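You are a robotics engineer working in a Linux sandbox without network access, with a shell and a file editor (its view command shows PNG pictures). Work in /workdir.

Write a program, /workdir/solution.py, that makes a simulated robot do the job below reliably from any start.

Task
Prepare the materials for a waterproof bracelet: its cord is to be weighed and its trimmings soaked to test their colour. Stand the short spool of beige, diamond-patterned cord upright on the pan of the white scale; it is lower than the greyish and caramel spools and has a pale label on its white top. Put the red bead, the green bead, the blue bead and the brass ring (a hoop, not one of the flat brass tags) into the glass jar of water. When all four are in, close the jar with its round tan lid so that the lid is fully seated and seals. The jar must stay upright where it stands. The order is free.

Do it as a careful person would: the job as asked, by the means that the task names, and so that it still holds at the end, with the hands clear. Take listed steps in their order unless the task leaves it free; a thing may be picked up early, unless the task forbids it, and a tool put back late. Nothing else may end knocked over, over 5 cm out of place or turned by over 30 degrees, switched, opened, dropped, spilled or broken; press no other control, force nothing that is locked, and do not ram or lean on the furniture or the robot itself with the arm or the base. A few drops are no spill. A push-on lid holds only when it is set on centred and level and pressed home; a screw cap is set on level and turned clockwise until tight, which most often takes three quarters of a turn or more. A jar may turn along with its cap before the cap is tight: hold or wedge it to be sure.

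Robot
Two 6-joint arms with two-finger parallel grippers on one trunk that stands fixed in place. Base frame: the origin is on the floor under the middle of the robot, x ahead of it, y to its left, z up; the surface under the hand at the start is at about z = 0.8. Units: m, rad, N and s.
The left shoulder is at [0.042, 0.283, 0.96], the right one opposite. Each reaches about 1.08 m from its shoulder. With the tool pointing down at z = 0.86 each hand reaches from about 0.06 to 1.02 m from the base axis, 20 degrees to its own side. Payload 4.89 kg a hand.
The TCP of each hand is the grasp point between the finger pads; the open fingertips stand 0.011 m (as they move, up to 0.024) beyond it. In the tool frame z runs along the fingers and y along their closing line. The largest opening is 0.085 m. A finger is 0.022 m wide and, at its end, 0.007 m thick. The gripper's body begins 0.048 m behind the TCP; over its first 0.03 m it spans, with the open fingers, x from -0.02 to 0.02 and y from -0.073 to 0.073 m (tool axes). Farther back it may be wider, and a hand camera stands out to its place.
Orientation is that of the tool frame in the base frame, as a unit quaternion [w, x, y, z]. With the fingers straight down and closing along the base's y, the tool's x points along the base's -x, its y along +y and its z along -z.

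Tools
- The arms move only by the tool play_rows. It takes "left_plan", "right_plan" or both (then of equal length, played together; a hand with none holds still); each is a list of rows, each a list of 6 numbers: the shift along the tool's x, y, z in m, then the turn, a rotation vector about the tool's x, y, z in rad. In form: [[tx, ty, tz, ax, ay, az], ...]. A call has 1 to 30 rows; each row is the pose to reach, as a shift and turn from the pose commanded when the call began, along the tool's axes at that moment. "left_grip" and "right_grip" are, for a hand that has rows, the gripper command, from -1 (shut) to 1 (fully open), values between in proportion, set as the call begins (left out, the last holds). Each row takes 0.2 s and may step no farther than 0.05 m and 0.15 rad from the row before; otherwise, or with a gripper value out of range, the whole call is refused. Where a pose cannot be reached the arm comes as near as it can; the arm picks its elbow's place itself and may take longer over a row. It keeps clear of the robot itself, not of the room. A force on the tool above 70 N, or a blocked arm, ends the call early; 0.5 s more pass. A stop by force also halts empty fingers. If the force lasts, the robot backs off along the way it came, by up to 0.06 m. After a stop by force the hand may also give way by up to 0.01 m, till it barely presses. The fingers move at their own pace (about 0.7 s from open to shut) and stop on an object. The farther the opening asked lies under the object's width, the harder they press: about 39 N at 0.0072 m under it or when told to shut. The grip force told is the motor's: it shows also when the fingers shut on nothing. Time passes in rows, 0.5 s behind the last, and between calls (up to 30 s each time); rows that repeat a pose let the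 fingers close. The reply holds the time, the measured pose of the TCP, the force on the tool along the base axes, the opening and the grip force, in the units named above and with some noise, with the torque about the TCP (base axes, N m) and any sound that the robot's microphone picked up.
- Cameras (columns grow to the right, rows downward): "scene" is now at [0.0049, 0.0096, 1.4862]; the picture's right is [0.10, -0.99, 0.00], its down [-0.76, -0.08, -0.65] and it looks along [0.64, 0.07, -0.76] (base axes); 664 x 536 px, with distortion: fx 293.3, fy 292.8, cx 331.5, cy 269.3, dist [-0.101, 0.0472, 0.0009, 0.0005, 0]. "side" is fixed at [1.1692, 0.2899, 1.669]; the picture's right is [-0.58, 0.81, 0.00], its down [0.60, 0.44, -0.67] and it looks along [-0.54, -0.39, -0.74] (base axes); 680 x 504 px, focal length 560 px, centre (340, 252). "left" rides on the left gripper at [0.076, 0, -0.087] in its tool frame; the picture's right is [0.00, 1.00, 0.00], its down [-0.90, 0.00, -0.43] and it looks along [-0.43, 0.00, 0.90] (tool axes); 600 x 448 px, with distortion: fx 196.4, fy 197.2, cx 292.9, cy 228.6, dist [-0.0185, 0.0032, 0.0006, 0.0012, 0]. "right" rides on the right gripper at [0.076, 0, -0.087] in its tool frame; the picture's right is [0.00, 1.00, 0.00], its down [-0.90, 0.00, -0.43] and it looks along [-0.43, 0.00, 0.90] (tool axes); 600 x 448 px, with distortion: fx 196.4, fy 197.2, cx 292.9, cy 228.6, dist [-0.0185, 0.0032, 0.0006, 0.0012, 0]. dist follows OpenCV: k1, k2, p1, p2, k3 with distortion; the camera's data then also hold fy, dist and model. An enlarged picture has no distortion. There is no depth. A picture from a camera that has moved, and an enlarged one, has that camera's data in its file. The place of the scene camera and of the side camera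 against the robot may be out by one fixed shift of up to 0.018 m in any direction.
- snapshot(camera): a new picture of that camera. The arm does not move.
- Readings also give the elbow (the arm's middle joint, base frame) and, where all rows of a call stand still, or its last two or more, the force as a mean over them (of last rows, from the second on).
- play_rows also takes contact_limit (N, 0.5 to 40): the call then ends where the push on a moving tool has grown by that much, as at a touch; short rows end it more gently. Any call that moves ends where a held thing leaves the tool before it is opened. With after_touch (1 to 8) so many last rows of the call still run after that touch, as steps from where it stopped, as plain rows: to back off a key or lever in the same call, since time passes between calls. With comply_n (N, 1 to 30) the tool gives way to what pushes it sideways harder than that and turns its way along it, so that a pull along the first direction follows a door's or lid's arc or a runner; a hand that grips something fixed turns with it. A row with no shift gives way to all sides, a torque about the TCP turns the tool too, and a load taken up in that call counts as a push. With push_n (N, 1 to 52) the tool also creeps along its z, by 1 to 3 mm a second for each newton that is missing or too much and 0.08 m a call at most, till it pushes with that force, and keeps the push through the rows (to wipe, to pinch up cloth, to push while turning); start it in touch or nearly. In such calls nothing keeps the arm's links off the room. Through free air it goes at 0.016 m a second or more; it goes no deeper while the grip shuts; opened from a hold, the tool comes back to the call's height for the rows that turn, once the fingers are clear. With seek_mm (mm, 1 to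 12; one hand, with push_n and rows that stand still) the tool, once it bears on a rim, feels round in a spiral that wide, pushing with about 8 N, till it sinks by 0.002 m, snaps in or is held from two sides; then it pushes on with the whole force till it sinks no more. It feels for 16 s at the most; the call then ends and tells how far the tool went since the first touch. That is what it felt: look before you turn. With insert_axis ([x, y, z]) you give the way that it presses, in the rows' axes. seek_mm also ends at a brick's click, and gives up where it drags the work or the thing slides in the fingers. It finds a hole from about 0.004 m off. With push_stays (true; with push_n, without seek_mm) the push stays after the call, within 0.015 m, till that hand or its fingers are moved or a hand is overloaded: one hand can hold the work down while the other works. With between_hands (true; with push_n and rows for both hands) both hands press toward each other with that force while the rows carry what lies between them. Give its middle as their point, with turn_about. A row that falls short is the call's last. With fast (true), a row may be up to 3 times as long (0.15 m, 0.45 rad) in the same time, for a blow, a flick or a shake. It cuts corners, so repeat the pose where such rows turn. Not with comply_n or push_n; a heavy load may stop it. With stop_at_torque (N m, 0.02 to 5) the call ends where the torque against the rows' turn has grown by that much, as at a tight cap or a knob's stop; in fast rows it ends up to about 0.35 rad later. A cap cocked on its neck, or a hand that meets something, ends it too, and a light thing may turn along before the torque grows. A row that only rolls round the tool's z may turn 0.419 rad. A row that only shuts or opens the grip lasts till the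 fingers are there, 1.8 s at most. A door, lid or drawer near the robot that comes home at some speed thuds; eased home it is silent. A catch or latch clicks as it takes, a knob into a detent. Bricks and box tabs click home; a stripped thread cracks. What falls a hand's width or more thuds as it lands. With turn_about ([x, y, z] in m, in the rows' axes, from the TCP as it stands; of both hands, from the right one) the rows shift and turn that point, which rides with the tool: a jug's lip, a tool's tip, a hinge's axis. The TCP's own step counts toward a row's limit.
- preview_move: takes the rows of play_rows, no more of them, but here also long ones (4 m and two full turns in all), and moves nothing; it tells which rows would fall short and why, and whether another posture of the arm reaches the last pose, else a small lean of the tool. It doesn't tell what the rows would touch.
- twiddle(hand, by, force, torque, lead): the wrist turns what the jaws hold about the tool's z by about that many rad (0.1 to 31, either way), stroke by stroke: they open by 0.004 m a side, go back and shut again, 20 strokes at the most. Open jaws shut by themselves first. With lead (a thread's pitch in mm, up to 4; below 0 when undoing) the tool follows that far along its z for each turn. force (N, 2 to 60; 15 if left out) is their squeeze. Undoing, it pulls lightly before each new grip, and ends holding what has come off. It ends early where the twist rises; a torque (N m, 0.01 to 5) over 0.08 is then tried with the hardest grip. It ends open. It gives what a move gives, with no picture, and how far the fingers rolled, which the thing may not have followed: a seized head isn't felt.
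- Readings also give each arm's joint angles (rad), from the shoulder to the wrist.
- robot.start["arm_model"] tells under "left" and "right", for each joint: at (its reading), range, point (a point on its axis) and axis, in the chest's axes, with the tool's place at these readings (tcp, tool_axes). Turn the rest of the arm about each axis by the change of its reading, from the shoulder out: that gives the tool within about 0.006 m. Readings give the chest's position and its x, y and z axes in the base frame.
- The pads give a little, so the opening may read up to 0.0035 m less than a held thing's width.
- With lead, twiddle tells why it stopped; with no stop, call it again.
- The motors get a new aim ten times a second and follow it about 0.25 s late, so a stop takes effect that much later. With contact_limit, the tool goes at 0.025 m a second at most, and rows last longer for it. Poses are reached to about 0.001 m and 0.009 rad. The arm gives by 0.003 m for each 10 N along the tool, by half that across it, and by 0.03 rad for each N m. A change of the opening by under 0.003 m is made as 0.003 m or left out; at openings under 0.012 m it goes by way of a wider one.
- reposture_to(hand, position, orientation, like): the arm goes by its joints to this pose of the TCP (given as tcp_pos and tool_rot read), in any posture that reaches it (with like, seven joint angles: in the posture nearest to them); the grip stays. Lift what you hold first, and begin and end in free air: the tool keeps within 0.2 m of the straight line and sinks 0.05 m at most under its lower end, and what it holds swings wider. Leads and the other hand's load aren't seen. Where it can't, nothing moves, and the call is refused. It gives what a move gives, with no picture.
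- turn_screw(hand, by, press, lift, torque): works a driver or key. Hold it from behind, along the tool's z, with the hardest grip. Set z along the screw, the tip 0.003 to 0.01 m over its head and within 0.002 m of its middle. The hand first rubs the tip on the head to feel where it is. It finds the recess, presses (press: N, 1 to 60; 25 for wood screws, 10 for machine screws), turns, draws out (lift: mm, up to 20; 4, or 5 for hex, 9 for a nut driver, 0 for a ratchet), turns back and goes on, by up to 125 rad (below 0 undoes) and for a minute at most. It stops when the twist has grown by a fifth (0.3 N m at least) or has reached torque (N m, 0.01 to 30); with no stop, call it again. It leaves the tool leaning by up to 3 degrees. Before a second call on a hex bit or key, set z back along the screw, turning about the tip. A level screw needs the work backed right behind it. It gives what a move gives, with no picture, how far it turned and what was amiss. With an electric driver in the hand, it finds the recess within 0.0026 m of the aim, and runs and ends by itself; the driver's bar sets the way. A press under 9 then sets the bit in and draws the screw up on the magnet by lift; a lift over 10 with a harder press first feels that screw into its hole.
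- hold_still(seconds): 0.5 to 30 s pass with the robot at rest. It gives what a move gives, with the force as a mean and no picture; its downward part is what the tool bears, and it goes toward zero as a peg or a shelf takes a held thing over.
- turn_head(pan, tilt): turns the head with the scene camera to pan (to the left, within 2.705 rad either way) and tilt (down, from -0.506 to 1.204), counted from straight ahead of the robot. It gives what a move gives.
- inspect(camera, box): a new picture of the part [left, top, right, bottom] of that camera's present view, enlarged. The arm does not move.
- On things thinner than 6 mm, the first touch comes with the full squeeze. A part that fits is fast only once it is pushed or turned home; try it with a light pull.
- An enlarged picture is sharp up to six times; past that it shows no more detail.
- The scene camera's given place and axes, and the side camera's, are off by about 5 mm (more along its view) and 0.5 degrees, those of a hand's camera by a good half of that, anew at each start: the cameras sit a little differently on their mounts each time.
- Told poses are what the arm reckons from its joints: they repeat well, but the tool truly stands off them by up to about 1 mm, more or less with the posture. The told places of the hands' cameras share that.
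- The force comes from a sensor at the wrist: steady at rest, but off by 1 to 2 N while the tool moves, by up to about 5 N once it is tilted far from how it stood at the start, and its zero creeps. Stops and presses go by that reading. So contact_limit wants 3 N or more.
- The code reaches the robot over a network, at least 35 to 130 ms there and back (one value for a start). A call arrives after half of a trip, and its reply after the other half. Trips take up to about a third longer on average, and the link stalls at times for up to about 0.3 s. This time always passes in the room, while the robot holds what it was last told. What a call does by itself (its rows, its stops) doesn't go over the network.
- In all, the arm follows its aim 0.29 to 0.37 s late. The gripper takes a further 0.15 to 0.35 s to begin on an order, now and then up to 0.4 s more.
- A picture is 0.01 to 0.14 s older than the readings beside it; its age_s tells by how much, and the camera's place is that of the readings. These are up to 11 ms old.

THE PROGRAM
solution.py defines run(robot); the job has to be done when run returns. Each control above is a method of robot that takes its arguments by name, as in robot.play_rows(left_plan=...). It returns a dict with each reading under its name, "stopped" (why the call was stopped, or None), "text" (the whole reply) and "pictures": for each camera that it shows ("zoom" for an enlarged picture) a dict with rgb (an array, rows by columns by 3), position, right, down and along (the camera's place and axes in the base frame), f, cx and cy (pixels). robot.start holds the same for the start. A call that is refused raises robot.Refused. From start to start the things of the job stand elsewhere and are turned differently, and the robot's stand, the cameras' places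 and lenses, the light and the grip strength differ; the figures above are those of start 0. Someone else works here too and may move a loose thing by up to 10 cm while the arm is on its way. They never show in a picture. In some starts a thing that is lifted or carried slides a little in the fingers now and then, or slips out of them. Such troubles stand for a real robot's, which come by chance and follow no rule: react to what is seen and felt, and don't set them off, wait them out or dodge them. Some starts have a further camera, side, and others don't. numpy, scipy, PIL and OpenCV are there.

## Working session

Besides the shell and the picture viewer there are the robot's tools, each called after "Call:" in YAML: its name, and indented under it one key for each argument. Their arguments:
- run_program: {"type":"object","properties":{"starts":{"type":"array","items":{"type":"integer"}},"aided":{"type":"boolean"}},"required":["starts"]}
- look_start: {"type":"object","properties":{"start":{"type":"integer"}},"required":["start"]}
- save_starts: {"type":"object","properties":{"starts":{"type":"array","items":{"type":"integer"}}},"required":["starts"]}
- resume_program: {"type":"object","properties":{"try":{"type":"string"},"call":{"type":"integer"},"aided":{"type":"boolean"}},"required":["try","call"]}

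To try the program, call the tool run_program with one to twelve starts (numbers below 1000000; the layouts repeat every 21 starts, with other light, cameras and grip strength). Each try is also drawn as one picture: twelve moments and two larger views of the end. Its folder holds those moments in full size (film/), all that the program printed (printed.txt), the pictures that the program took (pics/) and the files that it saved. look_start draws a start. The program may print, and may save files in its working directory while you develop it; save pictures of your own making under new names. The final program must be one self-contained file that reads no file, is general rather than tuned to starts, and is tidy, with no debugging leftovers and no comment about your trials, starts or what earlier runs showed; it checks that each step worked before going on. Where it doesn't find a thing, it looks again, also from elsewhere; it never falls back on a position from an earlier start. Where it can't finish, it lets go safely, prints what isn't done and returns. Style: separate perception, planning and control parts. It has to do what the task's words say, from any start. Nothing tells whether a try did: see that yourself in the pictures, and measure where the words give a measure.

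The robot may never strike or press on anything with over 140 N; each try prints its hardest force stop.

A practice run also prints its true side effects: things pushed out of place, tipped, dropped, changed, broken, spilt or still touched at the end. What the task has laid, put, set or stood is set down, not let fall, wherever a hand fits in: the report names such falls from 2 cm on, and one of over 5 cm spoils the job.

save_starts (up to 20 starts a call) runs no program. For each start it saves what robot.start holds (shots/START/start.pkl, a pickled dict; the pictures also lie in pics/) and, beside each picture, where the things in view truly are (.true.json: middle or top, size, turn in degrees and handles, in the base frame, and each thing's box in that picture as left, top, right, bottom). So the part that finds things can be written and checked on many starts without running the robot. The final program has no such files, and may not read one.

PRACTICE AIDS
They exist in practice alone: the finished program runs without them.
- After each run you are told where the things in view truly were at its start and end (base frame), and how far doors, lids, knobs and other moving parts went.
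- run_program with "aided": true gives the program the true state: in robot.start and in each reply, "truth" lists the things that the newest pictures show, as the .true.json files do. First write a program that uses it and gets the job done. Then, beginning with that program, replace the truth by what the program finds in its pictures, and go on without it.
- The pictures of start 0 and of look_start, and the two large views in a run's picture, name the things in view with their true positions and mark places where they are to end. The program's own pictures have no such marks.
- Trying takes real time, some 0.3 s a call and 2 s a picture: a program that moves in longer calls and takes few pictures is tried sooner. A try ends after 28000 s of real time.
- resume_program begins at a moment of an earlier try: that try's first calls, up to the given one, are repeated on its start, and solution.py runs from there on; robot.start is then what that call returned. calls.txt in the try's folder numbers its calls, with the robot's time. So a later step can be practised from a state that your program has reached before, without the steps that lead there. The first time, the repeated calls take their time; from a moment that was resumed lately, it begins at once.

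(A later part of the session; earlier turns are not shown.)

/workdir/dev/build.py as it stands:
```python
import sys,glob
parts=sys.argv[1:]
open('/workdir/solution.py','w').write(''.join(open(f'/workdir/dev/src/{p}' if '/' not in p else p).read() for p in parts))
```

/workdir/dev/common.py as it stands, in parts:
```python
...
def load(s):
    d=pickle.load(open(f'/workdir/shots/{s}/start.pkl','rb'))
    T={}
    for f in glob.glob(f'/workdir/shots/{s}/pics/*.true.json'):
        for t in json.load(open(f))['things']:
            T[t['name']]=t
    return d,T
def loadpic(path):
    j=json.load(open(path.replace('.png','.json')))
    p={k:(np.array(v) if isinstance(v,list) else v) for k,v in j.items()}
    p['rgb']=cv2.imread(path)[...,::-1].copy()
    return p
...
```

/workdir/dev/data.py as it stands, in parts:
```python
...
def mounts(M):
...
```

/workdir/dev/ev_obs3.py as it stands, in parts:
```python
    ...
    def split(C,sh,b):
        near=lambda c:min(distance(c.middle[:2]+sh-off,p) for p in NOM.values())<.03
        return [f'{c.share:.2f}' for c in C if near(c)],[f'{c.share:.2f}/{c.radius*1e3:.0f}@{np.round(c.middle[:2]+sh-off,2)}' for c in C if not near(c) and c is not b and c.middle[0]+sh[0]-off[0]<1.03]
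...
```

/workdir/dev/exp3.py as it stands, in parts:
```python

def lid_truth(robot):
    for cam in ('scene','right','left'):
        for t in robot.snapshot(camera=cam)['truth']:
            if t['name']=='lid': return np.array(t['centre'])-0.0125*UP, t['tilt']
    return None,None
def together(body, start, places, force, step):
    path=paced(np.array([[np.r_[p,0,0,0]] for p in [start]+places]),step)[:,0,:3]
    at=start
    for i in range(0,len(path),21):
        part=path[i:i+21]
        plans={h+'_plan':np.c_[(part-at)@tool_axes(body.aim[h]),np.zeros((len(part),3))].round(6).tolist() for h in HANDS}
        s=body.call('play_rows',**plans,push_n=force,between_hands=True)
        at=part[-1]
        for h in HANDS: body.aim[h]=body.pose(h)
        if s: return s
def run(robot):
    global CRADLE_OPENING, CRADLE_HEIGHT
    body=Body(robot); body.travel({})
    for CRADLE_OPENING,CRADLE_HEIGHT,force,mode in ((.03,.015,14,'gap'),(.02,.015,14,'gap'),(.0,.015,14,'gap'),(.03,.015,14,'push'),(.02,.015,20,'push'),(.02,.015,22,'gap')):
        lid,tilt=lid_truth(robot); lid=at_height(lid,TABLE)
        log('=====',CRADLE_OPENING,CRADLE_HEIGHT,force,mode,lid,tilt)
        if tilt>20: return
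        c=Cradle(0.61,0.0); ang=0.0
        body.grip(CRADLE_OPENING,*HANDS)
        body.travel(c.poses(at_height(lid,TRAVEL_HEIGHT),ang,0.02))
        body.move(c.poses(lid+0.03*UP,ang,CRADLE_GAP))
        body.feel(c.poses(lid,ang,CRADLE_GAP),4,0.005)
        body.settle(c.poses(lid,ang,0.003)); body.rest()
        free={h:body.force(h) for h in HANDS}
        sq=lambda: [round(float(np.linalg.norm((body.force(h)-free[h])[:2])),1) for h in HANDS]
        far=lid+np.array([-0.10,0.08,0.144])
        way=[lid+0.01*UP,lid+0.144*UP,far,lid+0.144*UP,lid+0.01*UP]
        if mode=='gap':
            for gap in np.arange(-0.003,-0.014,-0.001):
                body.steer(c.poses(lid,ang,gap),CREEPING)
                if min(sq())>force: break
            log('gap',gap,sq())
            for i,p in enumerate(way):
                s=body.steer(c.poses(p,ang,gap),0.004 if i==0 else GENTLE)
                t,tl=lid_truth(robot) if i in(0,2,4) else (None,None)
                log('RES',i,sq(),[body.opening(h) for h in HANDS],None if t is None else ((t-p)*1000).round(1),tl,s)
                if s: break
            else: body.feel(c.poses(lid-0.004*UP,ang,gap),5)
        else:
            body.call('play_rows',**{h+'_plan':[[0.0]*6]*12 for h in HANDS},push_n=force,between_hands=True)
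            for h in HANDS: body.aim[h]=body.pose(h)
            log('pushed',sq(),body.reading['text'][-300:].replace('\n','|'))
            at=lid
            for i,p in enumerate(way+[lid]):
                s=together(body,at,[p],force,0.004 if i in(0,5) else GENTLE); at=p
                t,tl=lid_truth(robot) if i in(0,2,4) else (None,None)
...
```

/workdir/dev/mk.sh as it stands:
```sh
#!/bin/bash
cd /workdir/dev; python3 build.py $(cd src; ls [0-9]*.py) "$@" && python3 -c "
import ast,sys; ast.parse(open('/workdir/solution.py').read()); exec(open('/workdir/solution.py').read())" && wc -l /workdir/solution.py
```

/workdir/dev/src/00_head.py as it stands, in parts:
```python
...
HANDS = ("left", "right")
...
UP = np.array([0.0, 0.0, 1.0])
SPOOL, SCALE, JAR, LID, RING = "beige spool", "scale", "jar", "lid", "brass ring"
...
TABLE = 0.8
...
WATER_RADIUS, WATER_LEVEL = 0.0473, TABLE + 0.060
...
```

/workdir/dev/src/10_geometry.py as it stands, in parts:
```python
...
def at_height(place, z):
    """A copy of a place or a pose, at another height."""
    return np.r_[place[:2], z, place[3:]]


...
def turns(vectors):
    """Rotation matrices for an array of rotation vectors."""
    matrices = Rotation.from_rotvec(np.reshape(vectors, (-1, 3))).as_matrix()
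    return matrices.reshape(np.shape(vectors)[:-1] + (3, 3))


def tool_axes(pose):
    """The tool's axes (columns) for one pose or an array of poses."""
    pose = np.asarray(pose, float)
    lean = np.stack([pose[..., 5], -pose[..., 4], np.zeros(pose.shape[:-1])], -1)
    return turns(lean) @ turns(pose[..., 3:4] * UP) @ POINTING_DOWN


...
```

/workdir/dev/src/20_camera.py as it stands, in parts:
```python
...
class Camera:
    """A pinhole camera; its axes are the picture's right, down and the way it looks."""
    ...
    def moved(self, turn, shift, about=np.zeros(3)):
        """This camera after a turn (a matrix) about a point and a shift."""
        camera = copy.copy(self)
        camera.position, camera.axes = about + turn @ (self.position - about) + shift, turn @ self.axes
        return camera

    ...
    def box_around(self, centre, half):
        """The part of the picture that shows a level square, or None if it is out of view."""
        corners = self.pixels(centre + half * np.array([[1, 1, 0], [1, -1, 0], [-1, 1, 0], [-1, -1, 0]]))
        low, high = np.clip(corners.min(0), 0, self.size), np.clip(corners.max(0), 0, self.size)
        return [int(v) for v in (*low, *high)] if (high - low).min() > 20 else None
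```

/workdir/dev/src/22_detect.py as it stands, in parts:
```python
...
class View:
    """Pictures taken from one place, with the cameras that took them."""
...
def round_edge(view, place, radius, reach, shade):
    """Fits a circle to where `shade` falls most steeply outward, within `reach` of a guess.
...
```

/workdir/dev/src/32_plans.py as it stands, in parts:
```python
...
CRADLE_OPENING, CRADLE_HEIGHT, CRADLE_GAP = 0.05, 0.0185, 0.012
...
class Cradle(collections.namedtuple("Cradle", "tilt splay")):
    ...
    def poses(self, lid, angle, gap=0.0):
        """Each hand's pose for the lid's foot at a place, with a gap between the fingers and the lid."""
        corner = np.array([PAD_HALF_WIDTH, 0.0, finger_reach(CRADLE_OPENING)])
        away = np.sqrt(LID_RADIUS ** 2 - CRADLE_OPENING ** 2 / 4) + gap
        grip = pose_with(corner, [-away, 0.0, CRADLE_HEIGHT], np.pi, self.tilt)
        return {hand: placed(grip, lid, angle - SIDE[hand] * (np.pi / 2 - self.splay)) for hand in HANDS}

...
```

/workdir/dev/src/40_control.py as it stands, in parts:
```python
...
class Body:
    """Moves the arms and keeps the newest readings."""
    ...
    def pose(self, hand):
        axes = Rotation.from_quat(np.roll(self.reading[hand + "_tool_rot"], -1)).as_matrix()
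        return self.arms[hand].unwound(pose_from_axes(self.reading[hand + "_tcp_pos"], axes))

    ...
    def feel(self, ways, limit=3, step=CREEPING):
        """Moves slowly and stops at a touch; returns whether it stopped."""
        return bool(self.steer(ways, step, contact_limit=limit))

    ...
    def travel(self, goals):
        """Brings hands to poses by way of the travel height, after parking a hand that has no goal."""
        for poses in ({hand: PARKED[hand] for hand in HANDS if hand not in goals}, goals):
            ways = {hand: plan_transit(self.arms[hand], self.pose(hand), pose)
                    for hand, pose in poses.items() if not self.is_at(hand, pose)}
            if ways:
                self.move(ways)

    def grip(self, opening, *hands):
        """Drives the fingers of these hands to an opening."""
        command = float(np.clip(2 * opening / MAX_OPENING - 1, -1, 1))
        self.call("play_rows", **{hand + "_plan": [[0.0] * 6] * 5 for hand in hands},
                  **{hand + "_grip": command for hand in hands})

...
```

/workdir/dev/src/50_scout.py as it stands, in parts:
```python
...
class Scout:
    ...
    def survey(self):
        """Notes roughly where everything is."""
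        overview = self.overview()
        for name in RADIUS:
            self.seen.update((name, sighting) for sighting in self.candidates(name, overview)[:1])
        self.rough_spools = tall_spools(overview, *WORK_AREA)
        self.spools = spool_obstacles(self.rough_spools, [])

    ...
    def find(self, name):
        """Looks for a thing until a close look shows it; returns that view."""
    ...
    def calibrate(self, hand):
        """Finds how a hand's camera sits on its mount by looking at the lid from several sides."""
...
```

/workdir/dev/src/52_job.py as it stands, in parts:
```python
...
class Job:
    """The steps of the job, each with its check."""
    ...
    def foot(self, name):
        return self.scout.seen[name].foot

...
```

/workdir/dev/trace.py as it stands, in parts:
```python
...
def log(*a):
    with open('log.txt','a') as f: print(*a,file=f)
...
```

Call:
run_program:
  starts: [42,54,47]
  aided: true

```text
start 42: the program crashed; ended at 4 s after 4 calls; force stops 0; side effects: none; picture: runs/018_start42/film.png
truly, at the start (base frame, m): beige diamond cord spool middle [0.932, 0.063, 0.843], turned 60.0 degrees; scale pan top [0.879, -0.325, 0.844], turned -90.0 degrees; red bead middle [0.643, 0.202, 0.808], turned 12.0 degrees; glass storage jar middle [0.802, -0.097, 0.857], turned -64.0 degrees; green bead middle [0.591, 0.26, 0.808], turned -47.0 degrees; blue bead middle [0.586, -0.125, 0.808], turned -160.0 degrees; brass lead ring middle [0.499, -0.134, 0.802], turned 22.0 degrees; pink camouflage cord spool middle [0.778, 0.168, 0.859], turned -63.0 degrees; white cord spool middle [0.797, 0.316, 0.856], turned -90.0 degrees; pink camouflage cord end middle [0.834, 0.172, 0.804]; lid middle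 [0.6, -0.23, 0.813], turned -90.0 degrees
truly, at the end (base frame, m): beige diamond cord spool middle [0.932, 0.063, 0.843], turned 60.0 degrees; scale pan top [0.879, -0.325, 0.844], turned -90.0 degrees; red bead middle [0.643, 0.202, 0.808], turned 12.0 degrees; glass storage jar middle [0.802, -0.097, 0.857], turned -64.0 degrees; green bead middle [0.591, 0.26, 0.808], turned -47.0 degrees; blue bead middle [0.586, -0.125, 0.808], turned -160.0 degrees; brass lead ring middle [0.499, -0.134, 0.802], turned 22.0 degrees; sealer's switch middle [0.782, -0.604, 0.858], slid to 0.0 (shut 0.0, open 0.016)
truly, parts that move: sealer's switch slides from 0 (shut) to 16 (open) mm: 0 at the start, 0 to 0 on the way, 0 at the end
Traceback (most recent call last):
  File "solution.py", line 1351, in run
    lid,tilt=lid_truth(robot); lid=at_height(lid,TABLE)
                                   ~~~~~~~~~^^^^^^^^^^^
  File "solution.py", line 73, in at_height
    return np.r_[place[:2], z, place[3:]]
                 ~~~~~^^^^
TypeError: 'NoneType' object is not subscriptable

start 54: the program crashed; ended at 4 s after 4 calls; force stops 0; side effects: none; picture: runs/018_start54/film.png
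truly, at the start (base frame, m): beige diamond cord spool middle [0.971, 0.259, 0.843], turned -81.0 degrees; scale pan top [0.929, -0.175, 0.844], turned -90.0 degrees; red bead middle [0.785, 0.107, 0.808], turned 51.0 degrees; glass storage jar middle [0.896, 0.137, 0.857], turned 91.0 degrees; green bead middle [0.768, 0.488, 0.808], turned -50.0 degrees; blue bead middle [0.611, 0.185, 0.808], turned 159.0 degrees; brass lead ring middle [0.511, 0.093, 0.802], turned -53.0 degrees; lid middle [0.65, -0.08, 0.813], turned -90.0 degrees; scale's ON key middle [0.813, -0.185, 0.838], slid to -0.0 (shut 0.0, open 0.004); scale's ZERO key middle [0.813, -0.213, 0.838], slid to -0.0 (shut 0.0, open 0.004); scale's gram and metre key middle [0.813, -0.241, 0.838], slid to -0.0 (shut 0.0, open 0.004); pink camouflage cord spool middle [0.828, 0.318, 0.859], turned -63.0 degrees
truly, at the end (base frame, m): beige diamond cord spool middle [0.971, 0.259, 0.843], turned -81.0 degrees; scale pan top [0.929, -0.175, 0.844], turned -90.0 degrees; red bead middle [0.785, 0.107, 0.808], turned 51.0 degrees; glass storage jar middle [0.896, 0.137, 0.857], turned 91.0 degrees; green bead middle [0.768, 0.488, 0.808], turned -50.0 degrees; blue bead middle [0.611, 0.185, 0.808], turned 159.0 degrees; brass lead ring middle [0.511, 0.093, 0.802], turned -53.0 degrees
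truly, parts that move: scale's ON key slides from 0 (shut) to 4 (open) mm: -0 at the start, -0 to -0 on the way, -0 at the end; scale's ZERO key slides from 0 (shut) to 4 (open) mm: -0 at the start, -0 to -0 on the way, -0 at the end; scale's gram and metre key slides from 0 (shut) to 4 (open) mm: -0 at the start, -0 to -0 on the way, -0 at the end
Traceback (most recent call last):
  File "solution.py", line 1351, in run
    lid,tilt=lid_truth(robot); lid=at_height(lid,TABLE)
                                   ~~~~~~~~~^^^^^^^^^^^
  File "solution.py", line 73, in at_height
    return np.r_[place[:2], z, place[3:]]
                 ~~~~~^^^^
TypeError: 'NoneType' object is not subscriptable

start 47: the program crashed; ended at 4 s after 4 calls; force stops 0; side effects: none; picture: runs/018_start47/film.png
truly, at the start (base frame, m): beige diamond cord spool middle [0.876, 0.111, 0.843], turned 0.0 degrees; scale pan top [0.829, -0.275, 0.844], turned -90.0 degrees; red bead middle [0.555, 0.296, 0.808], turned 11.0 degrees; glass storage jar middle [0.604, -0.032, 0.857], turned 155.0 degrees; green bead middle [0.614, 0.295, 0.808], turned -49.0 degrees; blue bead middle [0.403, -0.12, 0.808], turned -18.0 degrees; brass lead ring middle [0.396, 0.056, 0.802], turned 120.0 degrees; lid middle [0.55, -0.18, 0.813], turned -90.0 degrees; pink camouflage cord spool middle [0.728, 0.218, 0.859], turned -63.0 degrees
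truly, at the end (base frame, m): beige diamond cord spool middle [0.876, 0.111, 0.843], turned 0.0 degrees; scale pan top [0.829, -0.275, 0.844], turned -90.0 degrees; red bead middle [0.555, 0.296, 0.808], turned 11.0 degrees; glass storage jar middle [0.604, -0.032, 0.857], turned 155.0 degrees; green bead middle [0.614, 0.295, 0.808], turned -49.0 degrees; blue bead middle [0.403, -0.12, 0.808], turned -18.0 degrees; brass lead ring middle [0.396, 0.056, 0.802], turned 120.0 degrees; sealer's switch middle [0.732, -0.554, 0.858], slid to 0.0 (shut 0.0, open 0.016); press lever middle [0.83, -0.805, 1.07], turned to -0.0 degrees (shut 0.0, open 72.0); sealer's wire guard middle [0.798, -0.525, 0.882], turned to -0.0 degrees (shut 0.0, open 105.0); press ram middle [0.795, -0.77, 0.93], slid to 0.0 (shut -0.001, open 0.024)
truly, parts that move: sealer's switch slides from 0 (shut) to 16 (open) mm: 0 at the start, 0 to 0 on the way, 0 at the end; press lever turns from 0 (shut) to 72 (open) degrees: -0 at the start, -0 to -0 on the way, -0 at the end; sealer's wire guard turns from 0 (shut) to 105 (open) degrees: -0 at the start, -0 to -0 on the way, -0 at the end; press ram slides from -1 (shut) to 24 (open) mm: 0 at the start, 0 to 0 on the way, 0 at the end
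Traceback (most recent call last):
  File "solution.py", line 1351, in run
    lid,tilt=lid_truth(robot); lid=at_height(lid,TABLE)
                                   ~~~~~~~~~^^^^^^^^^^^
  File "solution.py", line 73, in at_height
    return np.r_[place[:2], z, place[3:]]
                 ~~~~~^^^^
TypeError: 'NoneType' object is not subscriptable
```

```bash
cd /workdir; python3 - <<'EOF'
s=open('dev/exp3.py').read()
s=s.replace('''def lid_truth(robot):
    for cam in ('scene','right','left'):
        for t in robot.snapshot(camera=cam)['truth']:
''','''def lid_truth(robot,near):
    for half in (0.06,0.15):
        for t in robot.inspect(camera='scene',box=Camera(robot.start['pictures']['scene']).box_around(near+0.02*UP,half))['truth']:
''')
s=s.replace("lid,tilt=lid_truth(robot);","lid,tilt=lid_truth(robot,lid);").replace("t,tl=lid_truth(robot)","t,tl=lid_truth(robot,p)")
s=s.replace("body=Body(robot); body.travel({})","body=Body(robot); body.travel({}); lid=np.array([t['centre'] for t in robot.start['truth'] if t['name']=='lid'][0])")
open('dev/exp3.py','w').write(s)
EOF
dev/mk.sh /workdir/dev/trace.py /workdir/dev/exp3.py
```

```text
1387 /workdir/solution.py
```

Call:
run_program:
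  starts: [42,54]
  aided: true

```text
start 42: the program crashed; ended at 4 s after 3 calls; force stops 0; side effects: none; picture: runs/019_start42/film.png
truly, at the start (base frame, m): beige diamond cord spool middle [0.932, 0.063, 0.843], turned 60.0 degrees; scale pan top [0.879, -0.325, 0.844], turned -90.0 degrees; red bead middle [0.643, 0.202, 0.808], turned 12.0 degrees; glass storage jar middle [0.802, -0.097, 0.857], turned -64.0 degrees; green bead middle [0.591, 0.26, 0.808], turned -47.0 degrees; blue bead middle [0.586, -0.125, 0.808], turned -160.0 degrees; brass lead ring middle [0.499, -0.134, 0.802], turned 22.0 degrees; pink camouflage cord spool middle [0.778, 0.168, 0.859], turned -63.0 degrees; white cord spool middle [0.797, 0.316, 0.856], turned -90.0 degrees; pink camouflage cord end middle [0.834, 0.172, 0.804]; lid middle [0.6, -0.23, 0.813], turned -90.0 degrees
truly, at the end (base frame, m): beige diamond cord spool middle [0.932, 0.063, 0.843], turned 60.0 degrees; scale pan top [0.879, -0.325, 0.844], turned -90.0 degrees; red bead middle [0.643, 0.202, 0.808], turned 12.0 degrees; glass storage jar middle [0.802, -0.097, 0.857], turned -64.0 degrees; green bead middle [0.591, 0.26, 0.808], turned -47.0 degrees; blue bead middle [0.586, -0.125, 0.808], turned -160.0 degrees; brass lead ring middle [0.499, -0.134, 0.802], turned 22.0 degrees; sealer's switch middle [0.782, -0.604, 0.858], slid to 0.0 (shut 0.0, open 0.016)
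truly, parts that move: sealer's switch slides from 0 (shut) to 16 (open) mm: 0 at the start, 0 to 0 on the way, 0 at the end
Traceback (most recent call last):
  File "solution.py", line 1351, in run
    lid,tilt=lid_truth(robot,lid); lid=at_height(lid,TABLE)
                                       ~~~~~~~~~^^^^^^^^^^^
  File "solution.py", line 73, in at_height
    return np.r_[place[:2], z, place[3:]]
                 ~~~~~^^^^
TypeError: 'NoneType' object is not subscriptable

start 54: the program crashed; ended at 4 s after 3 calls; force stops 0; side effects: none; picture: runs/019_start54/film.png
truly, at the start (base frame, m): beige diamond cord spool middle [0.971, 0.259, 0.843], turned -81.0 degrees; scale pan top [0.929, -0.175, 0.844], turned -90.0 degrees; red bead middle [0.785, 0.107, 0.808], turned 51.0 degrees; glass storage jar middle [0.896, 0.137, 0.857], turned 91.0 degrees; green bead middle [0.768, 0.488, 0.808], turned -50.0 degrees; blue bead middle [0.611, 0.185, 0.808], turned 159.0 degrees; brass lead ring middle [0.511, 0.093, 0.802], turned -53.0 degrees; lid middle [0.65, -0.08, 0.813], turned -90.0 degrees; scale's ON key middle [0.813, -0.185, 0.838], slid to -0.0 (shut 0.0, open 0.004); scale's ZERO key middle [0.813, -0.213, 0.838], slid to -0.0 (shut 0.0, open 0.004); scale's gram and metre key middle [0.813, -0.241, 0.838], slid to -0.0 (shut 0.0, open 0.004); pink camouflage cord spool middle [0.828, 0.318, 0.859], turned -63.0 degrees
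truly, at the end (base frame, m): beige diamond cord spool middle [0.971, 0.259, 0.843], turned -81.0 degrees; scale pan top [0.929, -0.175, 0.844], turned -90.0 degrees; red bead middle [0.785, 0.107, 0.808], turned 51.0 degrees; glass storage jar middle [0.896, 0.137, 0.857], turned 91.0 degrees; green bead middle [0.768, 0.488, 0.808], turned -50.0 degrees; blue bead middle [0.611, 0.185, 0.808], turned 159.0 degrees; brass lead ring middle [0.511, 0.093, 0.802], turned -53.0 degrees
truly, parts that move: scale's ON key slides from 0 (shut) to 4 (open) mm: -0 at the start, -0 to -0 on the way, -0 at the end; scale's ZERO key slides from 0 (shut) to 4 (open) mm: -0 at the start, -0 to -0 on the way, -0 at the end; scale's gram and metre key slides from 0 (shut) to 4 (open) mm: -0 at the start, -0 to -0 on the way, -0 at the end
Traceback (most recent call last):
  File "solution.py", line 1351, in run
    lid,tilt=lid_truth(robot,lid); lid=at_height(lid,TABLE)
                                       ~~~~~~~~~^^^^^^^^^^^
  File "solution.py", line 73, in at_height
    return np.r_[place[:2], z, place[3:]]
                 ~~~~~^^^^
TypeError: 'NoneType' object is not subscriptable
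```

```bash
cd /workdir/runs; for s in 42 54; do echo "## $s"; grep -E "^(=====|gap|RES|pushed|Trace|.*Error|.*Trouble)" 019_start$s/log.txt | cut -c1-200; done
```

```text
## 42
## 54
```

```bash
cd /workdir; grep -n truth dev/collect.py dev/exp1.py dev/exp2.py | cut -c1-220; ls runs/019_start42/pics runs/018_start42/pics; python3 -c "
import json,glob
for f in sorted(glob.glob('runs/01[89]_start42/pics/*.true.json')): print(f,[t['name'] for t in json.load(open(f))['things']])"; cat runs/019_start42/calls.txt
```

```text
dev/collect.py:12:        for t in o['truth']: KNOWN[t['name']]=t
dev/collect.py:13:        META.append(dict(label=label,cam=c,centre=centre,half=half,pose=None if c=='scene' else b.pose(c),opening=None if c=='scene' else b.opening(c),truth=copy.deepcopy(KNOWN)))
dev/collect.py:19:    for t in S['truth']: KNOWN[t['name']]=t
dev/exp1.py:6:def truth(b,cam='scene'):
dev/exp1.py:8:    for t in o['truth']: KNOWN[t['name']]=t
dev/exp1.py:15:    b.move_together({h:[PARK[h]] for h in HANDS}); truth(b)
dev/exp1.py:24:            b.move(h,np.r_[p[:2],z,0,0,0]); truth(b,h); p=T(name); log(name,h,p,b.pose(h).round(4))
dev/exp1.py:29:        log(b.move(h,at_height(g,0.99)),b.opening(h)); truth(b,h); log('held',T(name),KNOWN[name].get('tilt'),b.pose(h).round(4))
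dev/exp1.py:35:        b.move(h,shifted(at_height(r,1.02),[0.07,0,0])); o=truth(b,h); log('after',T(name),T('glass storage jar'),b.reading['time'])
dev/exp2.py:11:    b.move_together({h:[PARK[h]] for h in HANDS}); truth(b)
dev/exp2.py:17:        b.move(h,np.r_[p[:2],z,0,0,0]); truth(b,h); p=T(name)
dev/exp2.py:23:    log(b.move(h,at_height(g,0.97)),b.opening(h)); truth(b,h); log('held',T(name),KNOWN[name].get('tilt'),b.pose(h).round(4))
dev/exp2.py:28:    b.move(h,at_height(r,0.99)); log(note(b.reading)); b.move(h,PARK[h]); truth(b); log(T(name),T('glass storage jar'),b.reading['time'],_time.time()-t0)
dev/exp2.py:42:        truth(b,h); sp=T(SP); P=pinch_pose(sp,az+np.pi,th,f,depth,bank)
dev/exp2.py:48:        truth(b,h); z1=T(SP)[2]; t1=KNOWN[SP]['tilt']
dev/exp2.py:51:        truth(b,h); z2=T(SP)[2]; t2=KNOWN[SP]['tilt']
dev/exp2.py:53:        b.move(h,shifted(P,-0.002*UP),contact_limit=3,step=0.003); b.grip(h,0.052); b.move(h,shifted(P,0.05*UP)); truth(b,h)
runs/018_start42/pics:
000_left.json
000_left.png
000_right.json
000_right.png
000_scene.json
000_scene.png
000_side.json
000_side.png
002_scene.json
002_scene.png
003_right.json
003_right.png
004_left.json
004_left.png

runs/019_start42/pics:
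000_left.json
000_left.png
000_right.json
000_right.png
000_scene.json
000_scene.png
000_side.json
000_side.png
002_zoom.json
002_zoom.png
003_zoom.json
003_zoom.png
1 3.5 s play_rows
2 3.6 s inspect
3 3.6 s inspect
```

```bash
cd /workdir; python3 - <<'EOF'
s=open('dev/exp3.py').read()
i=s.index('def lid_truth'); j=s.index('def together')
s='''
def lid_truth(robot,near):
    o=robot.snapshot(camera='right')
    log('names',[t['name'][:12] for t in o['truth']])
    for t in o['truth']:
        if t['name']=='lid': return np.array(t['centre'])-0.0125*UP, t['tilt']
    return None,None
'''+s[j:]
s=s.replace("body=Body(robot); body.travel({}); lid=np.array([t['centre'] for t in robot.start['truth'] if t['name']=='lid'][0])","job=Job(robot); body=job.body; job.scout.survey(); job.calibrate('right'); job.calibrate('left')")
s=s.replace("lid,tilt=lid_truth(robot,lid); lid=at_height(lid,TABLE)","job.scout.find(LID); lid=job.foot(LID); tilt=0")
s=s.replace("else: body.feel(c.poses(lid-0.004*UP,ang,gap),5)","else: body.feel(c.poses(lid-0.004*UP,ang,gap),5); log('RES down',[round(1000*(body.pose(h)-c.poses(lid,ang,gap)[h])[2],1) for h in HANDS])")
s=s.replace("body.grip(CRADLE_OPENING,*HANDS)","body.travel({}); body.grip(CRADLE_OPENING,*HANDS)")
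open('dev/exp3.py','w').write(s)
EOF
dev/mk.sh /workdir/dev/trace.py /workdir/dev/exp3.py
```

```text
1388 /workdir/solution.py
```

Call:
run_program:
  starts: [42]
  aided: true

```text
start 42: the program ran to its end; ended at 395 s after 211 calls; force stops 0; side effects: none; picture: runs/020_start42/film.png
truly, at the start (base frame, m): beige diamond cord spool middle [0.932, 0.063, 0.843], turned 60.0 degrees; scale pan top [0.879, -0.325, 0.844], turned -90.0 degrees; red bead middle [0.643, 0.202, 0.808], turned 12.0 degrees; glass storage jar middle [0.802, -0.097, 0.857], turned -64.0 degrees; green bead middle [0.591, 0.26, 0.808], turned -47.0 degrees; blue bead middle [0.586, -0.125, 0.808], turned -160.0 degrees; brass lead ring middle [0.499, -0.134, 0.802], turned 22.0 degrees; pink camouflage cord spool middle [0.778, 0.168, 0.859], turned -63.0 degrees; white cord spool middle [0.797, 0.316, 0.856], turned -90.0 degrees; pink camouflage cord end middle [0.834, 0.172, 0.804]; lid middle [0.6, -0.23, 0.813], turned -90.0 degrees
truly, at the end (base frame, m): beige diamond cord spool middle [0.932, 0.063, 0.843], turned 60.0 degrees; scale pan top [0.879, -0.325, 0.844], turned -90.0 degrees; red bead middle [0.643, 0.202, 0.808], turned 12.0 degrees; glass storage jar middle [0.802, -0.097, 0.857], turned -64.0 degrees; green bead middle [0.591, 0.26, 0.808], turned -47.0 degrees; blue bead middle [0.586, -0.125, 0.808], turned -160.0 degrees; brass lead ring middle [0.498, -0.132, 0.802], turned 20.0 degrees; lid middle [0.434, -0.125, 0.813], turned -90.0 degrees; scale's ON key middle [0.763, -0.335, 0.838], slid to -0.0 (shut 0.0, open 0.004); scale's ZERO key middle [0.763, -0.363, 0.838], slid to -0.0 (shut 0.0, open 0.004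); scale's gram and metre key middle [0.763, -0.391, 0.838], slid to -0.0 (shut 0.0, open 0.004); pink camouflage cord spool middle [0.778, 0.168, 0.859], turned -63.0 degrees
truly, parts that move: sealer's switch slides from 0 (shut) to 16 (open) mm: 0 at the start, 0 to 0 on the way, 0 at the end; scale's ON key slides from 0 (shut) to 4 (open) mm: -0 at the start, -0 to -0 on the way, -0 at the end; scale's ZERO key slides from 0 (shut) to 4 (open) mm: -0 at the start, -0 to -0 on the way, -0 at the end; scale's gram and metre key slides from 0 (shut) to 4 (open) mm: -0 at the start, -0 to -0 on the way, -0 at the end; scale pan slides from -2 (shut) to 8 (open) mm: -0 at the start, -0 to -0 on the way, -0 at the end; sealer's wire guard turns from 0 (shut) to 105 (open) degrees: -0 at the start, -0 to -0 on the way, -0 at the end
```

```bash
cd /workdir/runs; for s in 42; do echo "## $s"; grep -E "^(=====|gap|RES|pushed|Trace|.*Error|.*Trouble)" 020_start$s/log.txt | cut -c1-200; grep names 020_start$s/log.txt | head -3; done
```

```text
## 42
===== 0.03 0.015 14 gap [ 0.59936044 -0.23029284  0.8       ] 0
gap -0.008 [17.2, 16.7]
RES 0 [16.8, 16.5] [0.0304, 0.0308] [1.6 0.3 0.5] 1 None
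RES 1 [17.3, 16.8] [0.0304, 0.0308] None None None
RES 2 [17.1, 17.2] [0.0304, 0.0312] [ 1.6 -0.7  0.5] 1 None
RES 3 [16.4, 15.8] [0.0304, 0.03] None None None
RES 4 [17.1, 17.0] [0.0304, 0.03] [2.6 0.3 0.5] 1 None
RES down [np.float64(-0.4), np.float64(0.3)]
===== 0.02 0.015 14 gap [ 0.60152204 -0.23066867  0.8       ] 0
gap -0.008 [16.5, 16.2]
RES 0 [16.7, 16.2] [0.0204, 0.0204] [ 1.5 -0.3  0.5] 0 None
RES 1 [16.6, 16.3] [0.0204, 0.0209] None None None
RES 2 [17.5, 18.2] [0.02, 0.0209] [2.5 0.7 0.5] 0 None
RES 3 [16.7, 15.9] [0.02, 0.0209] None None None
RES 4 [16.6, 15.9] [0.02, 0.0209] [1.5 0.7 0.5] 1 None
RES down [np.float64(0.4), np.float64(-0.1)]
===== 0.0 0.015 14 gap [ 0.60232951 -0.23062974  0.8       ] 0
gap -0.007 [16.3, 17.0]
RES 0 [15.9, 16.3] [0.0, 0.0] [ 1.7  0.6 -0.5] 0 None
RES 1 [16.8, 16.8] [0.0, 0.0] None None None
RES 2 [17.6, 18.5] [0.0, 0.0] [ 2.7  0.6 -0.5] 1 None
RES 3 [16.4, 16.0] [0.0, 0.0] None None None
RES 4 [16.0, 16.5] [0.0, 0.0] [ 3.7  0.6 -0.5] 1 None
RES down [np.float64(0.2), np.float64(1.0)]
===== 0.03 0.015 14 push [ 0.60539742 -0.23025416  0.8       ] 0
pushed [13.3, 14.1] ight_elbow: [0.233, -0.462, 1.3461]|left joints allow a turn about the tool's z of: [5.061, -0.873]|right joints allow a turn about the tool's z of: [1.745, -4.189]|chest position:
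RES 0 [14.6, 13.6] [0.0304, 0.0304] [ 1.6  0.3 -0.5] 1 None
RES 1 [12.4, 13.0] [0.0304, 0.0304] None None None
RES 2 [0.9, 0.1] [0.03, 0.03] [  20.6  -36.7 -143.5] 0 None
RES 3 [8.5, 9.0] [0.03, 0.03] None None None
RES 4 [13.3, 13.8] [0.03, 0.03] [-79.4  43.3  -9.5] 0 None
RES 5 [13.2, 12.8] [0.03, 0.03] None None None
===== 0.02 0.015 20 push [ 0.52490445 -0.18750357  0.8       ] 0
pushed [19.8, 19.3] ght_elbow: [0.1821, -0.4421, 1.366]|left joints allow a turn about the tool's z of: [5.236, -0.873]|right joints allow a turn about the tool's z of: [1.745, -4.363]|chest position:
RES 0 [19.6, 18.9] [0.0204, 0.02] [ 2.1  0.5 -0.5] 1 None
RES 1 [19.7, 19.2] [0.02, 0.0204] None None None
RES 2 [0.6, 0.7] [0.02, 0.02] [   8.1  -18.5 -143.5] 0 None
RES 3 [24.5, 23.4] [0.02, 0.0204] None None None
RES 4 [19.3, 18.7] [0.0196, 0.0204] [-91.9  61.5  -9.5] 0 None
RES 5 [19.8, 20.2] [0.02, 0.0204] None None None
===== 0.02 0.015 22 gap [ 0.43216241 -0.12567871  0.8       ] 0
gap -0.011 [26.5, 27.2]
RES 0 [26.0, 25.8] [0.0204, 0.0204] [ 1.8 -0.3 -0.5] 2 None
RES 1 [27.5, 27.5] [0.0204, 0.0204] None None None
RES 2 [28.7, 28.9] [0.0209, 0.0204] [ 1.8 -0.3 -0.5] 0 None
RES 3 [27.8, 26.9] [0.0209, 0.0204] None None None
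RES 4 [27.4, 26.5] [0.0209, 0.0204] [ 1.8  0.7 -0.5] 1 None
RES down [np.float64(0.7), np.float64(2.3)]
names ['beige diamon', 'scale pan', 'red bead', 'glass storag', 'green bead', 'blue bead', 'brass lead r', 'lid', "scale's ON k", "scale's ZERO", "scale's gram", 'cord scale', 'scale pan', "sealer's swi", "sealer's wir", 'pink camoufl']
names ['beige diamon', 'scale pan', 'red bead', 'glass storag', 'green bead', 'blue bead', 'brass lead r', 'lid', "scale's ON k", "scale's ZERO", "scale's gram", 'pink camoufl', 'cord scale', 'scale pan']
names ['beige diamon', 'scale pan', 'red bead', 'glass storag', 'green bead', 'blue bead', 'brass lead r', 'lid', "scale's ON k", "scale's ZERO", "scale's gram", 'cord scale', 'scale pan', "sealer's swi", "sealer's wir", 'pink camoufl']
```

```bash
cd /workdir; python3 -c "
import pickle; d=pickle.load(open('shots/0/start.pkl','rb')); print(list(d))"; cat > dev/ev_hover.py <<'EOF'
import sys,glob,re,json
sys.path.insert(0,'/workdir/dev')
from common import loadpic
exec(''.join(open(f).read() for f in sorted(glob.glob('/workdir/dev/src/[0-4]*.py'))))
def events(d):
    """pairs the log's picture lines with the picture files, in order"""
    L=open(d+'/log.txt').read().split('\n'); F=[f for f in sorted(glob.glob(d+'/pics/*.png'),key=lambda f:int(f.split('/')[-1].split('_')[0])) if '/000_' not in f]
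    k=0; pose={}; mounts={h:(np.zeros(3),np.zeros(3)) for h in HANDS}; last=None
    for i,l in enumerate(L):
        for h,p in re.findall(r' ([lr])\d+:(\[[^\]]*\])',l): pose[{'l':'left','r':'right'}[h]]=np.array(json.loads(p))
        m=re.search(r'fit_mount.*-> \((\[.*?\]), (\[.*?\])',l)
        if m: mounts[last]=(np.array(json.loads(m[1])),np.array(json.loads(m[2])))
        m=re.search(r'picture (\w+)',l)
        if m:
            f=F[k]; k+=1; last=m[1]
            s=re.search(r'spot\((.*?), (\w+), (\[.*?\]), ([\d.]+)\) -> (.*)',L[i+1])
            if s: yield dict(file=f,name=s[1],hand=s[2],foot=np.array(json.loads(s[3])),margin=float(s[4]),result=s[5],pose=pose.get(last),mount=mounts[last])
def eview(e):
    p=loadpic(e['file']); c=Camera(p); A=tool_axes(e['pose']); sh,tu=e['mount']
    return View([p],[c.moved(turns(A@tu),A@sh,c.position)])
if __name__=='__main__':
  for d in sorted(glob.glob('/workdir/runs/017_*')):
    for e in events(d):
        if e['name']==JAR and e['pose'][2]<0.975:
            v=eview(e); r=round_edge(v,at_height(e['foot'],WATER_LEVEL),WATER_RADIUS,0.005,lambda c:-np.log(c[...,0]))
            print(e['file'][-30:],e['result'][:40],((r.middle-e['foot'])[:2]*1000).round(1),round(r.radius,4),round(r.share,2))
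EOF
python3 dev/ev_hover.py
```

```text
['stopped', 'text', 'time', 'left_tcp_pos', 'left_tool_rot', 'left_force', 'left_moment', 'left_grip_width', 'left_gripper_force', 'left_joint angles', 'left_elbow', 'right_tcp_pos', 'right_tool_rot', 'right_force', 'right_moment', 'right_grip_width', 'right_gripper_force', 'right_joint angles', 'right_elbow', 'chest position', 'chest axes', 'head pan, tilt', 'pictures', 'arm_model']
/017_start42/pics/112_zoom.png (View, ([0.8002, -0.0968, 0.8], 0.0000)) [-1.4  0.6] 0.0477 0.93
/017_start42/pics/142_zoom.png (View, ([0.8026, -0.0964, 0.8], 0.0000)) [1.2 2. ] 0.0488 0.71
/017_start42/pics/173_zoom.png (View, ([0.8024, -0.0955, 0.8], 0.0000)) [1.4 2.5] 0.0488 0.73
/017_start42/pics/201_zoom.png (View, ([0.8031, -0.0976, 0.8], 0.0000)) [ 1.8 -0.3] 0.0494 0.66
/017_start47/pics/112_zoom.png (View, ([0.6056, -0.0313, 0.8], 0.0000)) [2.7 1.5] 0.0477 0.89
/017_start47/pics/143_zoom.png (View, ([0.6055, -0.0312, 0.8], 0.0000)) [1.9 1. ] 0.0492 0.68
/017_start47/pics/173_zoom.png (View, ([0.6058, -0.0313, 0.8], 0.0000)) [1.9 1.4] 0.0494 0.68
/017_start47/pics/199_zoom.png (View, ([0.6045, -0.0326, 0.8], 0.0000)) [ 1.  -0.2] 0.0493 0.65
/017_start54/pics/176_zoom.png (View, ([0.8966, 0.138, 0.8], 0.0000)) [0.5 0.7] 0.0476 0.88
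/017_start54/pics/199_zoom.png (View, ([0.8964, 0.1384, 0.8], 0.0000)) [0.6 1.3] 0.049 0.66
/017_start54/pics/232_zoom.png (View, ([0.8964, 0.137, 0.8], 0.0000)) [ 0.5 -0.4] 0.0491 0.68
/017_start54/pics/254_zoom.png (View, ([0.8963, 0.1387, 0.8], 0.0000)) [0.5 1.2] 0.0491 0.68
/017_start61/pics/115_zoom.png (View, ([0.6487, -0.0488, 0.8], 0.0000)) [-0.8  0.2] 0.0476 0.92
/017_start61/pics/142_zoom.png (View, None) [ 1.5 -0.7] 0.049 0.61
/017_start61/pics/183_zoom.png (View, ([0.6426, -0.0513, 0.8], 0.0000)) [ 1.3 -0.9] 0.0491 0.6
/017_start61/pics/207_zoom.png (View, None) [ 1.9 -0.5] 0.049 0.62
/017_start61/pics/233_zoom.png (View, None) [ 1.9 -0.5] 0.0491 0.58
/017_start61/pics/259_zoom.png (View, None) [ 2.1 -0.2] 0.049 0.6
/017_start61/pics/283_zoom.png (View, ([0.6494, -0.0497, 0.8], 0.0000)) [ 1.6 -0.8] 0.049 0.6
/017_start61/pics/310_zoom.png (View, ([0.6493, -0.0498, 0.8], 0.0000)) [ 2.  -0.6] 0.0492 0.59
```

```bash
cd /workdir/runs; for s in 42 47 61; do awk '/>> spool_is_on_pan/{exit} {a[NR]=$0} END{for(i=NR-6;i<NR-1;i++) print a[i]}' 017_start$s/log.txt | cut -c1-190; echo; done; awk '/>> lid_is_home/{n++} n==1' 017_start42/log.txt | sed -n '1,18p' | cut -c1-230
```

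```text
      #68 t=133.8 play  r21:[0.9099,-0.1784,0.96,2.9516,0.6564,-0.2595] F[-0.6,5.2,-2.3] w0.042 
      #69 t=136.3 play  r9:[0.8852,-0.2938,0.9599,2.8418,0.6308,-0.3246] F[0.0,5.4,-2.7] w0.042 
      #70 t=138.6 play contact_limit=3.00 r8:[0.8853,-0.2927,0.9474,2.846,0.6343,-0.3298] F[-0.3,5.0,-0.8] w0.042 stopped in row 8 (right hand): the force on the tool changed by as much as w
      #71 t=140.7 play right_grip=0.22 r5:[0.8853,-0.2927,0.9475,2.846,0.6343,-0.3298] F[-0.3,4.7,-0.9] w0.0519 
      #72 t=142.4 play  r5:[0.8856,-0.2931,0.9774,2.846,0.6343,-0.3298] F[-0.2,5.1,-1.6] w0.0519 

      #65 t=132.4 play  l21:[0.8302,-0.1265,0.96,-3.0754,0.7039,-0.081] F[-0.9,2.7,-0.8] w0.0416 
      #66 t=134.9 play  l9:[0.8219,-0.2446,0.9603,-3.0754,0.7039,-0.081] F[-0.6,2.8,-0.5] w0.0416 
      #67 t=137.5 play contact_limit=3.00 l8:[0.8218,-0.2438,0.9461,-3.0733,0.7059,-0.0801] F[-1.0,2.2,1.8] w0.0416 stopped in row 8 (left hand): the force on the tool changed by as much as 
      #68 t=139.6 play left_grip=0.22 l5:[0.8218,-0.2438,0.9461,-3.0733,0.7059,-0.0801] F[-1.0,2.4,1.6] w0.052 
      #69 t=141.3 play  l5:[0.8218,-0.2438,0.9762,-3.0733,0.7059,-0.0801] F[0.1,2.2,0.6] w0.052 

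      #69 t=138.4 play  r21:[0.8758,-0.1957,0.9566,2.7966,0.6989,-0.1176] F[0.0,-1.2,-1.3] w0.0419 
      #70 t=141.6 play  r12:[0.8673,-0.3535,0.961,2.7966,0.6989,-0.1176] F[0.1,-0.9,-1.0] w0.0419 
      #71 t=144.1 play contact_limit=3.00 r8:[0.8674,-0.3539,0.9474,2.7941,0.7033,-0.1172] F[0.2,-2.1,1.3] w0.0419 stopped in row 8 (right hand): the force on the tool changed by as much as 
      #72 t=146.3 play right_grip=0.22 r5:[0.8674,-0.3538,0.9475,2.7941,0.7033,-0.1172] F[-0.1,-1.2,1.8] w0.052 
      #73 t=148.1 play  r5:[0.8672,-0.3538,0.977,2.7941,0.7033,-0.1172] F[-0.1,-1.2,0.5] w0.052 

>> lid_is_home()
      #210 t=383.6 play  r18:[0.8393,-0.1633,1.0948,-1.0445,-0.0017,0.001] F[-0.9,-0.4,0.2] w0.0504 
      #211 picture right
   spot(lid, right, [0.8016, -0.097, 0.9055], 0.1200) -> (View, ([0.801, -0.097, 0.9055], 0.0000))
      #212 picture right
   spot(lid, right, [0.801, -0.097, 0.9055], 0.0300) -> (View, ([0.801, -0.0969, 0.9055], 0.0000))
   plan_pick([0.8393, -0.1633, 1.0948, -1.0445, -0.0017, 0.001], [0.8016, -0.097, 0.9305], 0.0500) -> [0.8016, -0.097, 0.8211, -1.0472, 0.0, 0.0]
      #213 t=386.3 play  r9:[0.8023,-0.0965,0.9722,-1.0517,0.0025,-0.0037] F[-0.4,-0.3,0.4] w0.0504 
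      #214 t=387.1 play  r1:[0.8013,-0.0971,0.9713,-1.0472,-0.0025,0.0037] F[0.0,-0.2,0.8] w0.0504 
      #215 t=389.8 play contact_limit=3.00 r11:[0.8015,-0.0974,0.952,-1.0472,-0.0007,0.0027] F[-1.0,0.2,1.7] w0.0504 stopped in row 11 (right hand): the force on the tool changed by as much as was asked; the commanded pose now lie
      #216 t=393.5 play push_n=30.00 r15:[0.8013,-0.0974,0.9512,-1.0472,0.0045,-0.0003] F[-3.3,-1.0,30.6] w0.0484 heard: snap
      #217 t=394.6 play  r2:[0.8014,-0.0974,0.9513,-1.0472,0.0017,-0.001] F[-1.6,-0.4,16.5] w0.048 
      #218 t=395.6 play  r2:[0.8012,-0.0975,0.951,-1.0472,0.0,0.0] F[-1.0,-0.3,1.8] w0.0504 stopped in row 2 (right hand): the held thing left the tool; the commanded pose is now the measured one
!! lid_is_home: stopped in row 2 (right hand): the held thing left the tool; the commanded pose is now the measured one
>> close_jar()
      #219 t=398.4 play  r10:[0.8393,-0.1629,1.095,-1.0472,0.001,0.0017] F[-0.8,0.4,0.3] w0.0504 
      #220 picture right
   spot(lid, right, [0.801, -0.0969, 0.9055], 0.1200) -> (View, ([0.8014, -0.0972, 0.9055], 0.0000))
```

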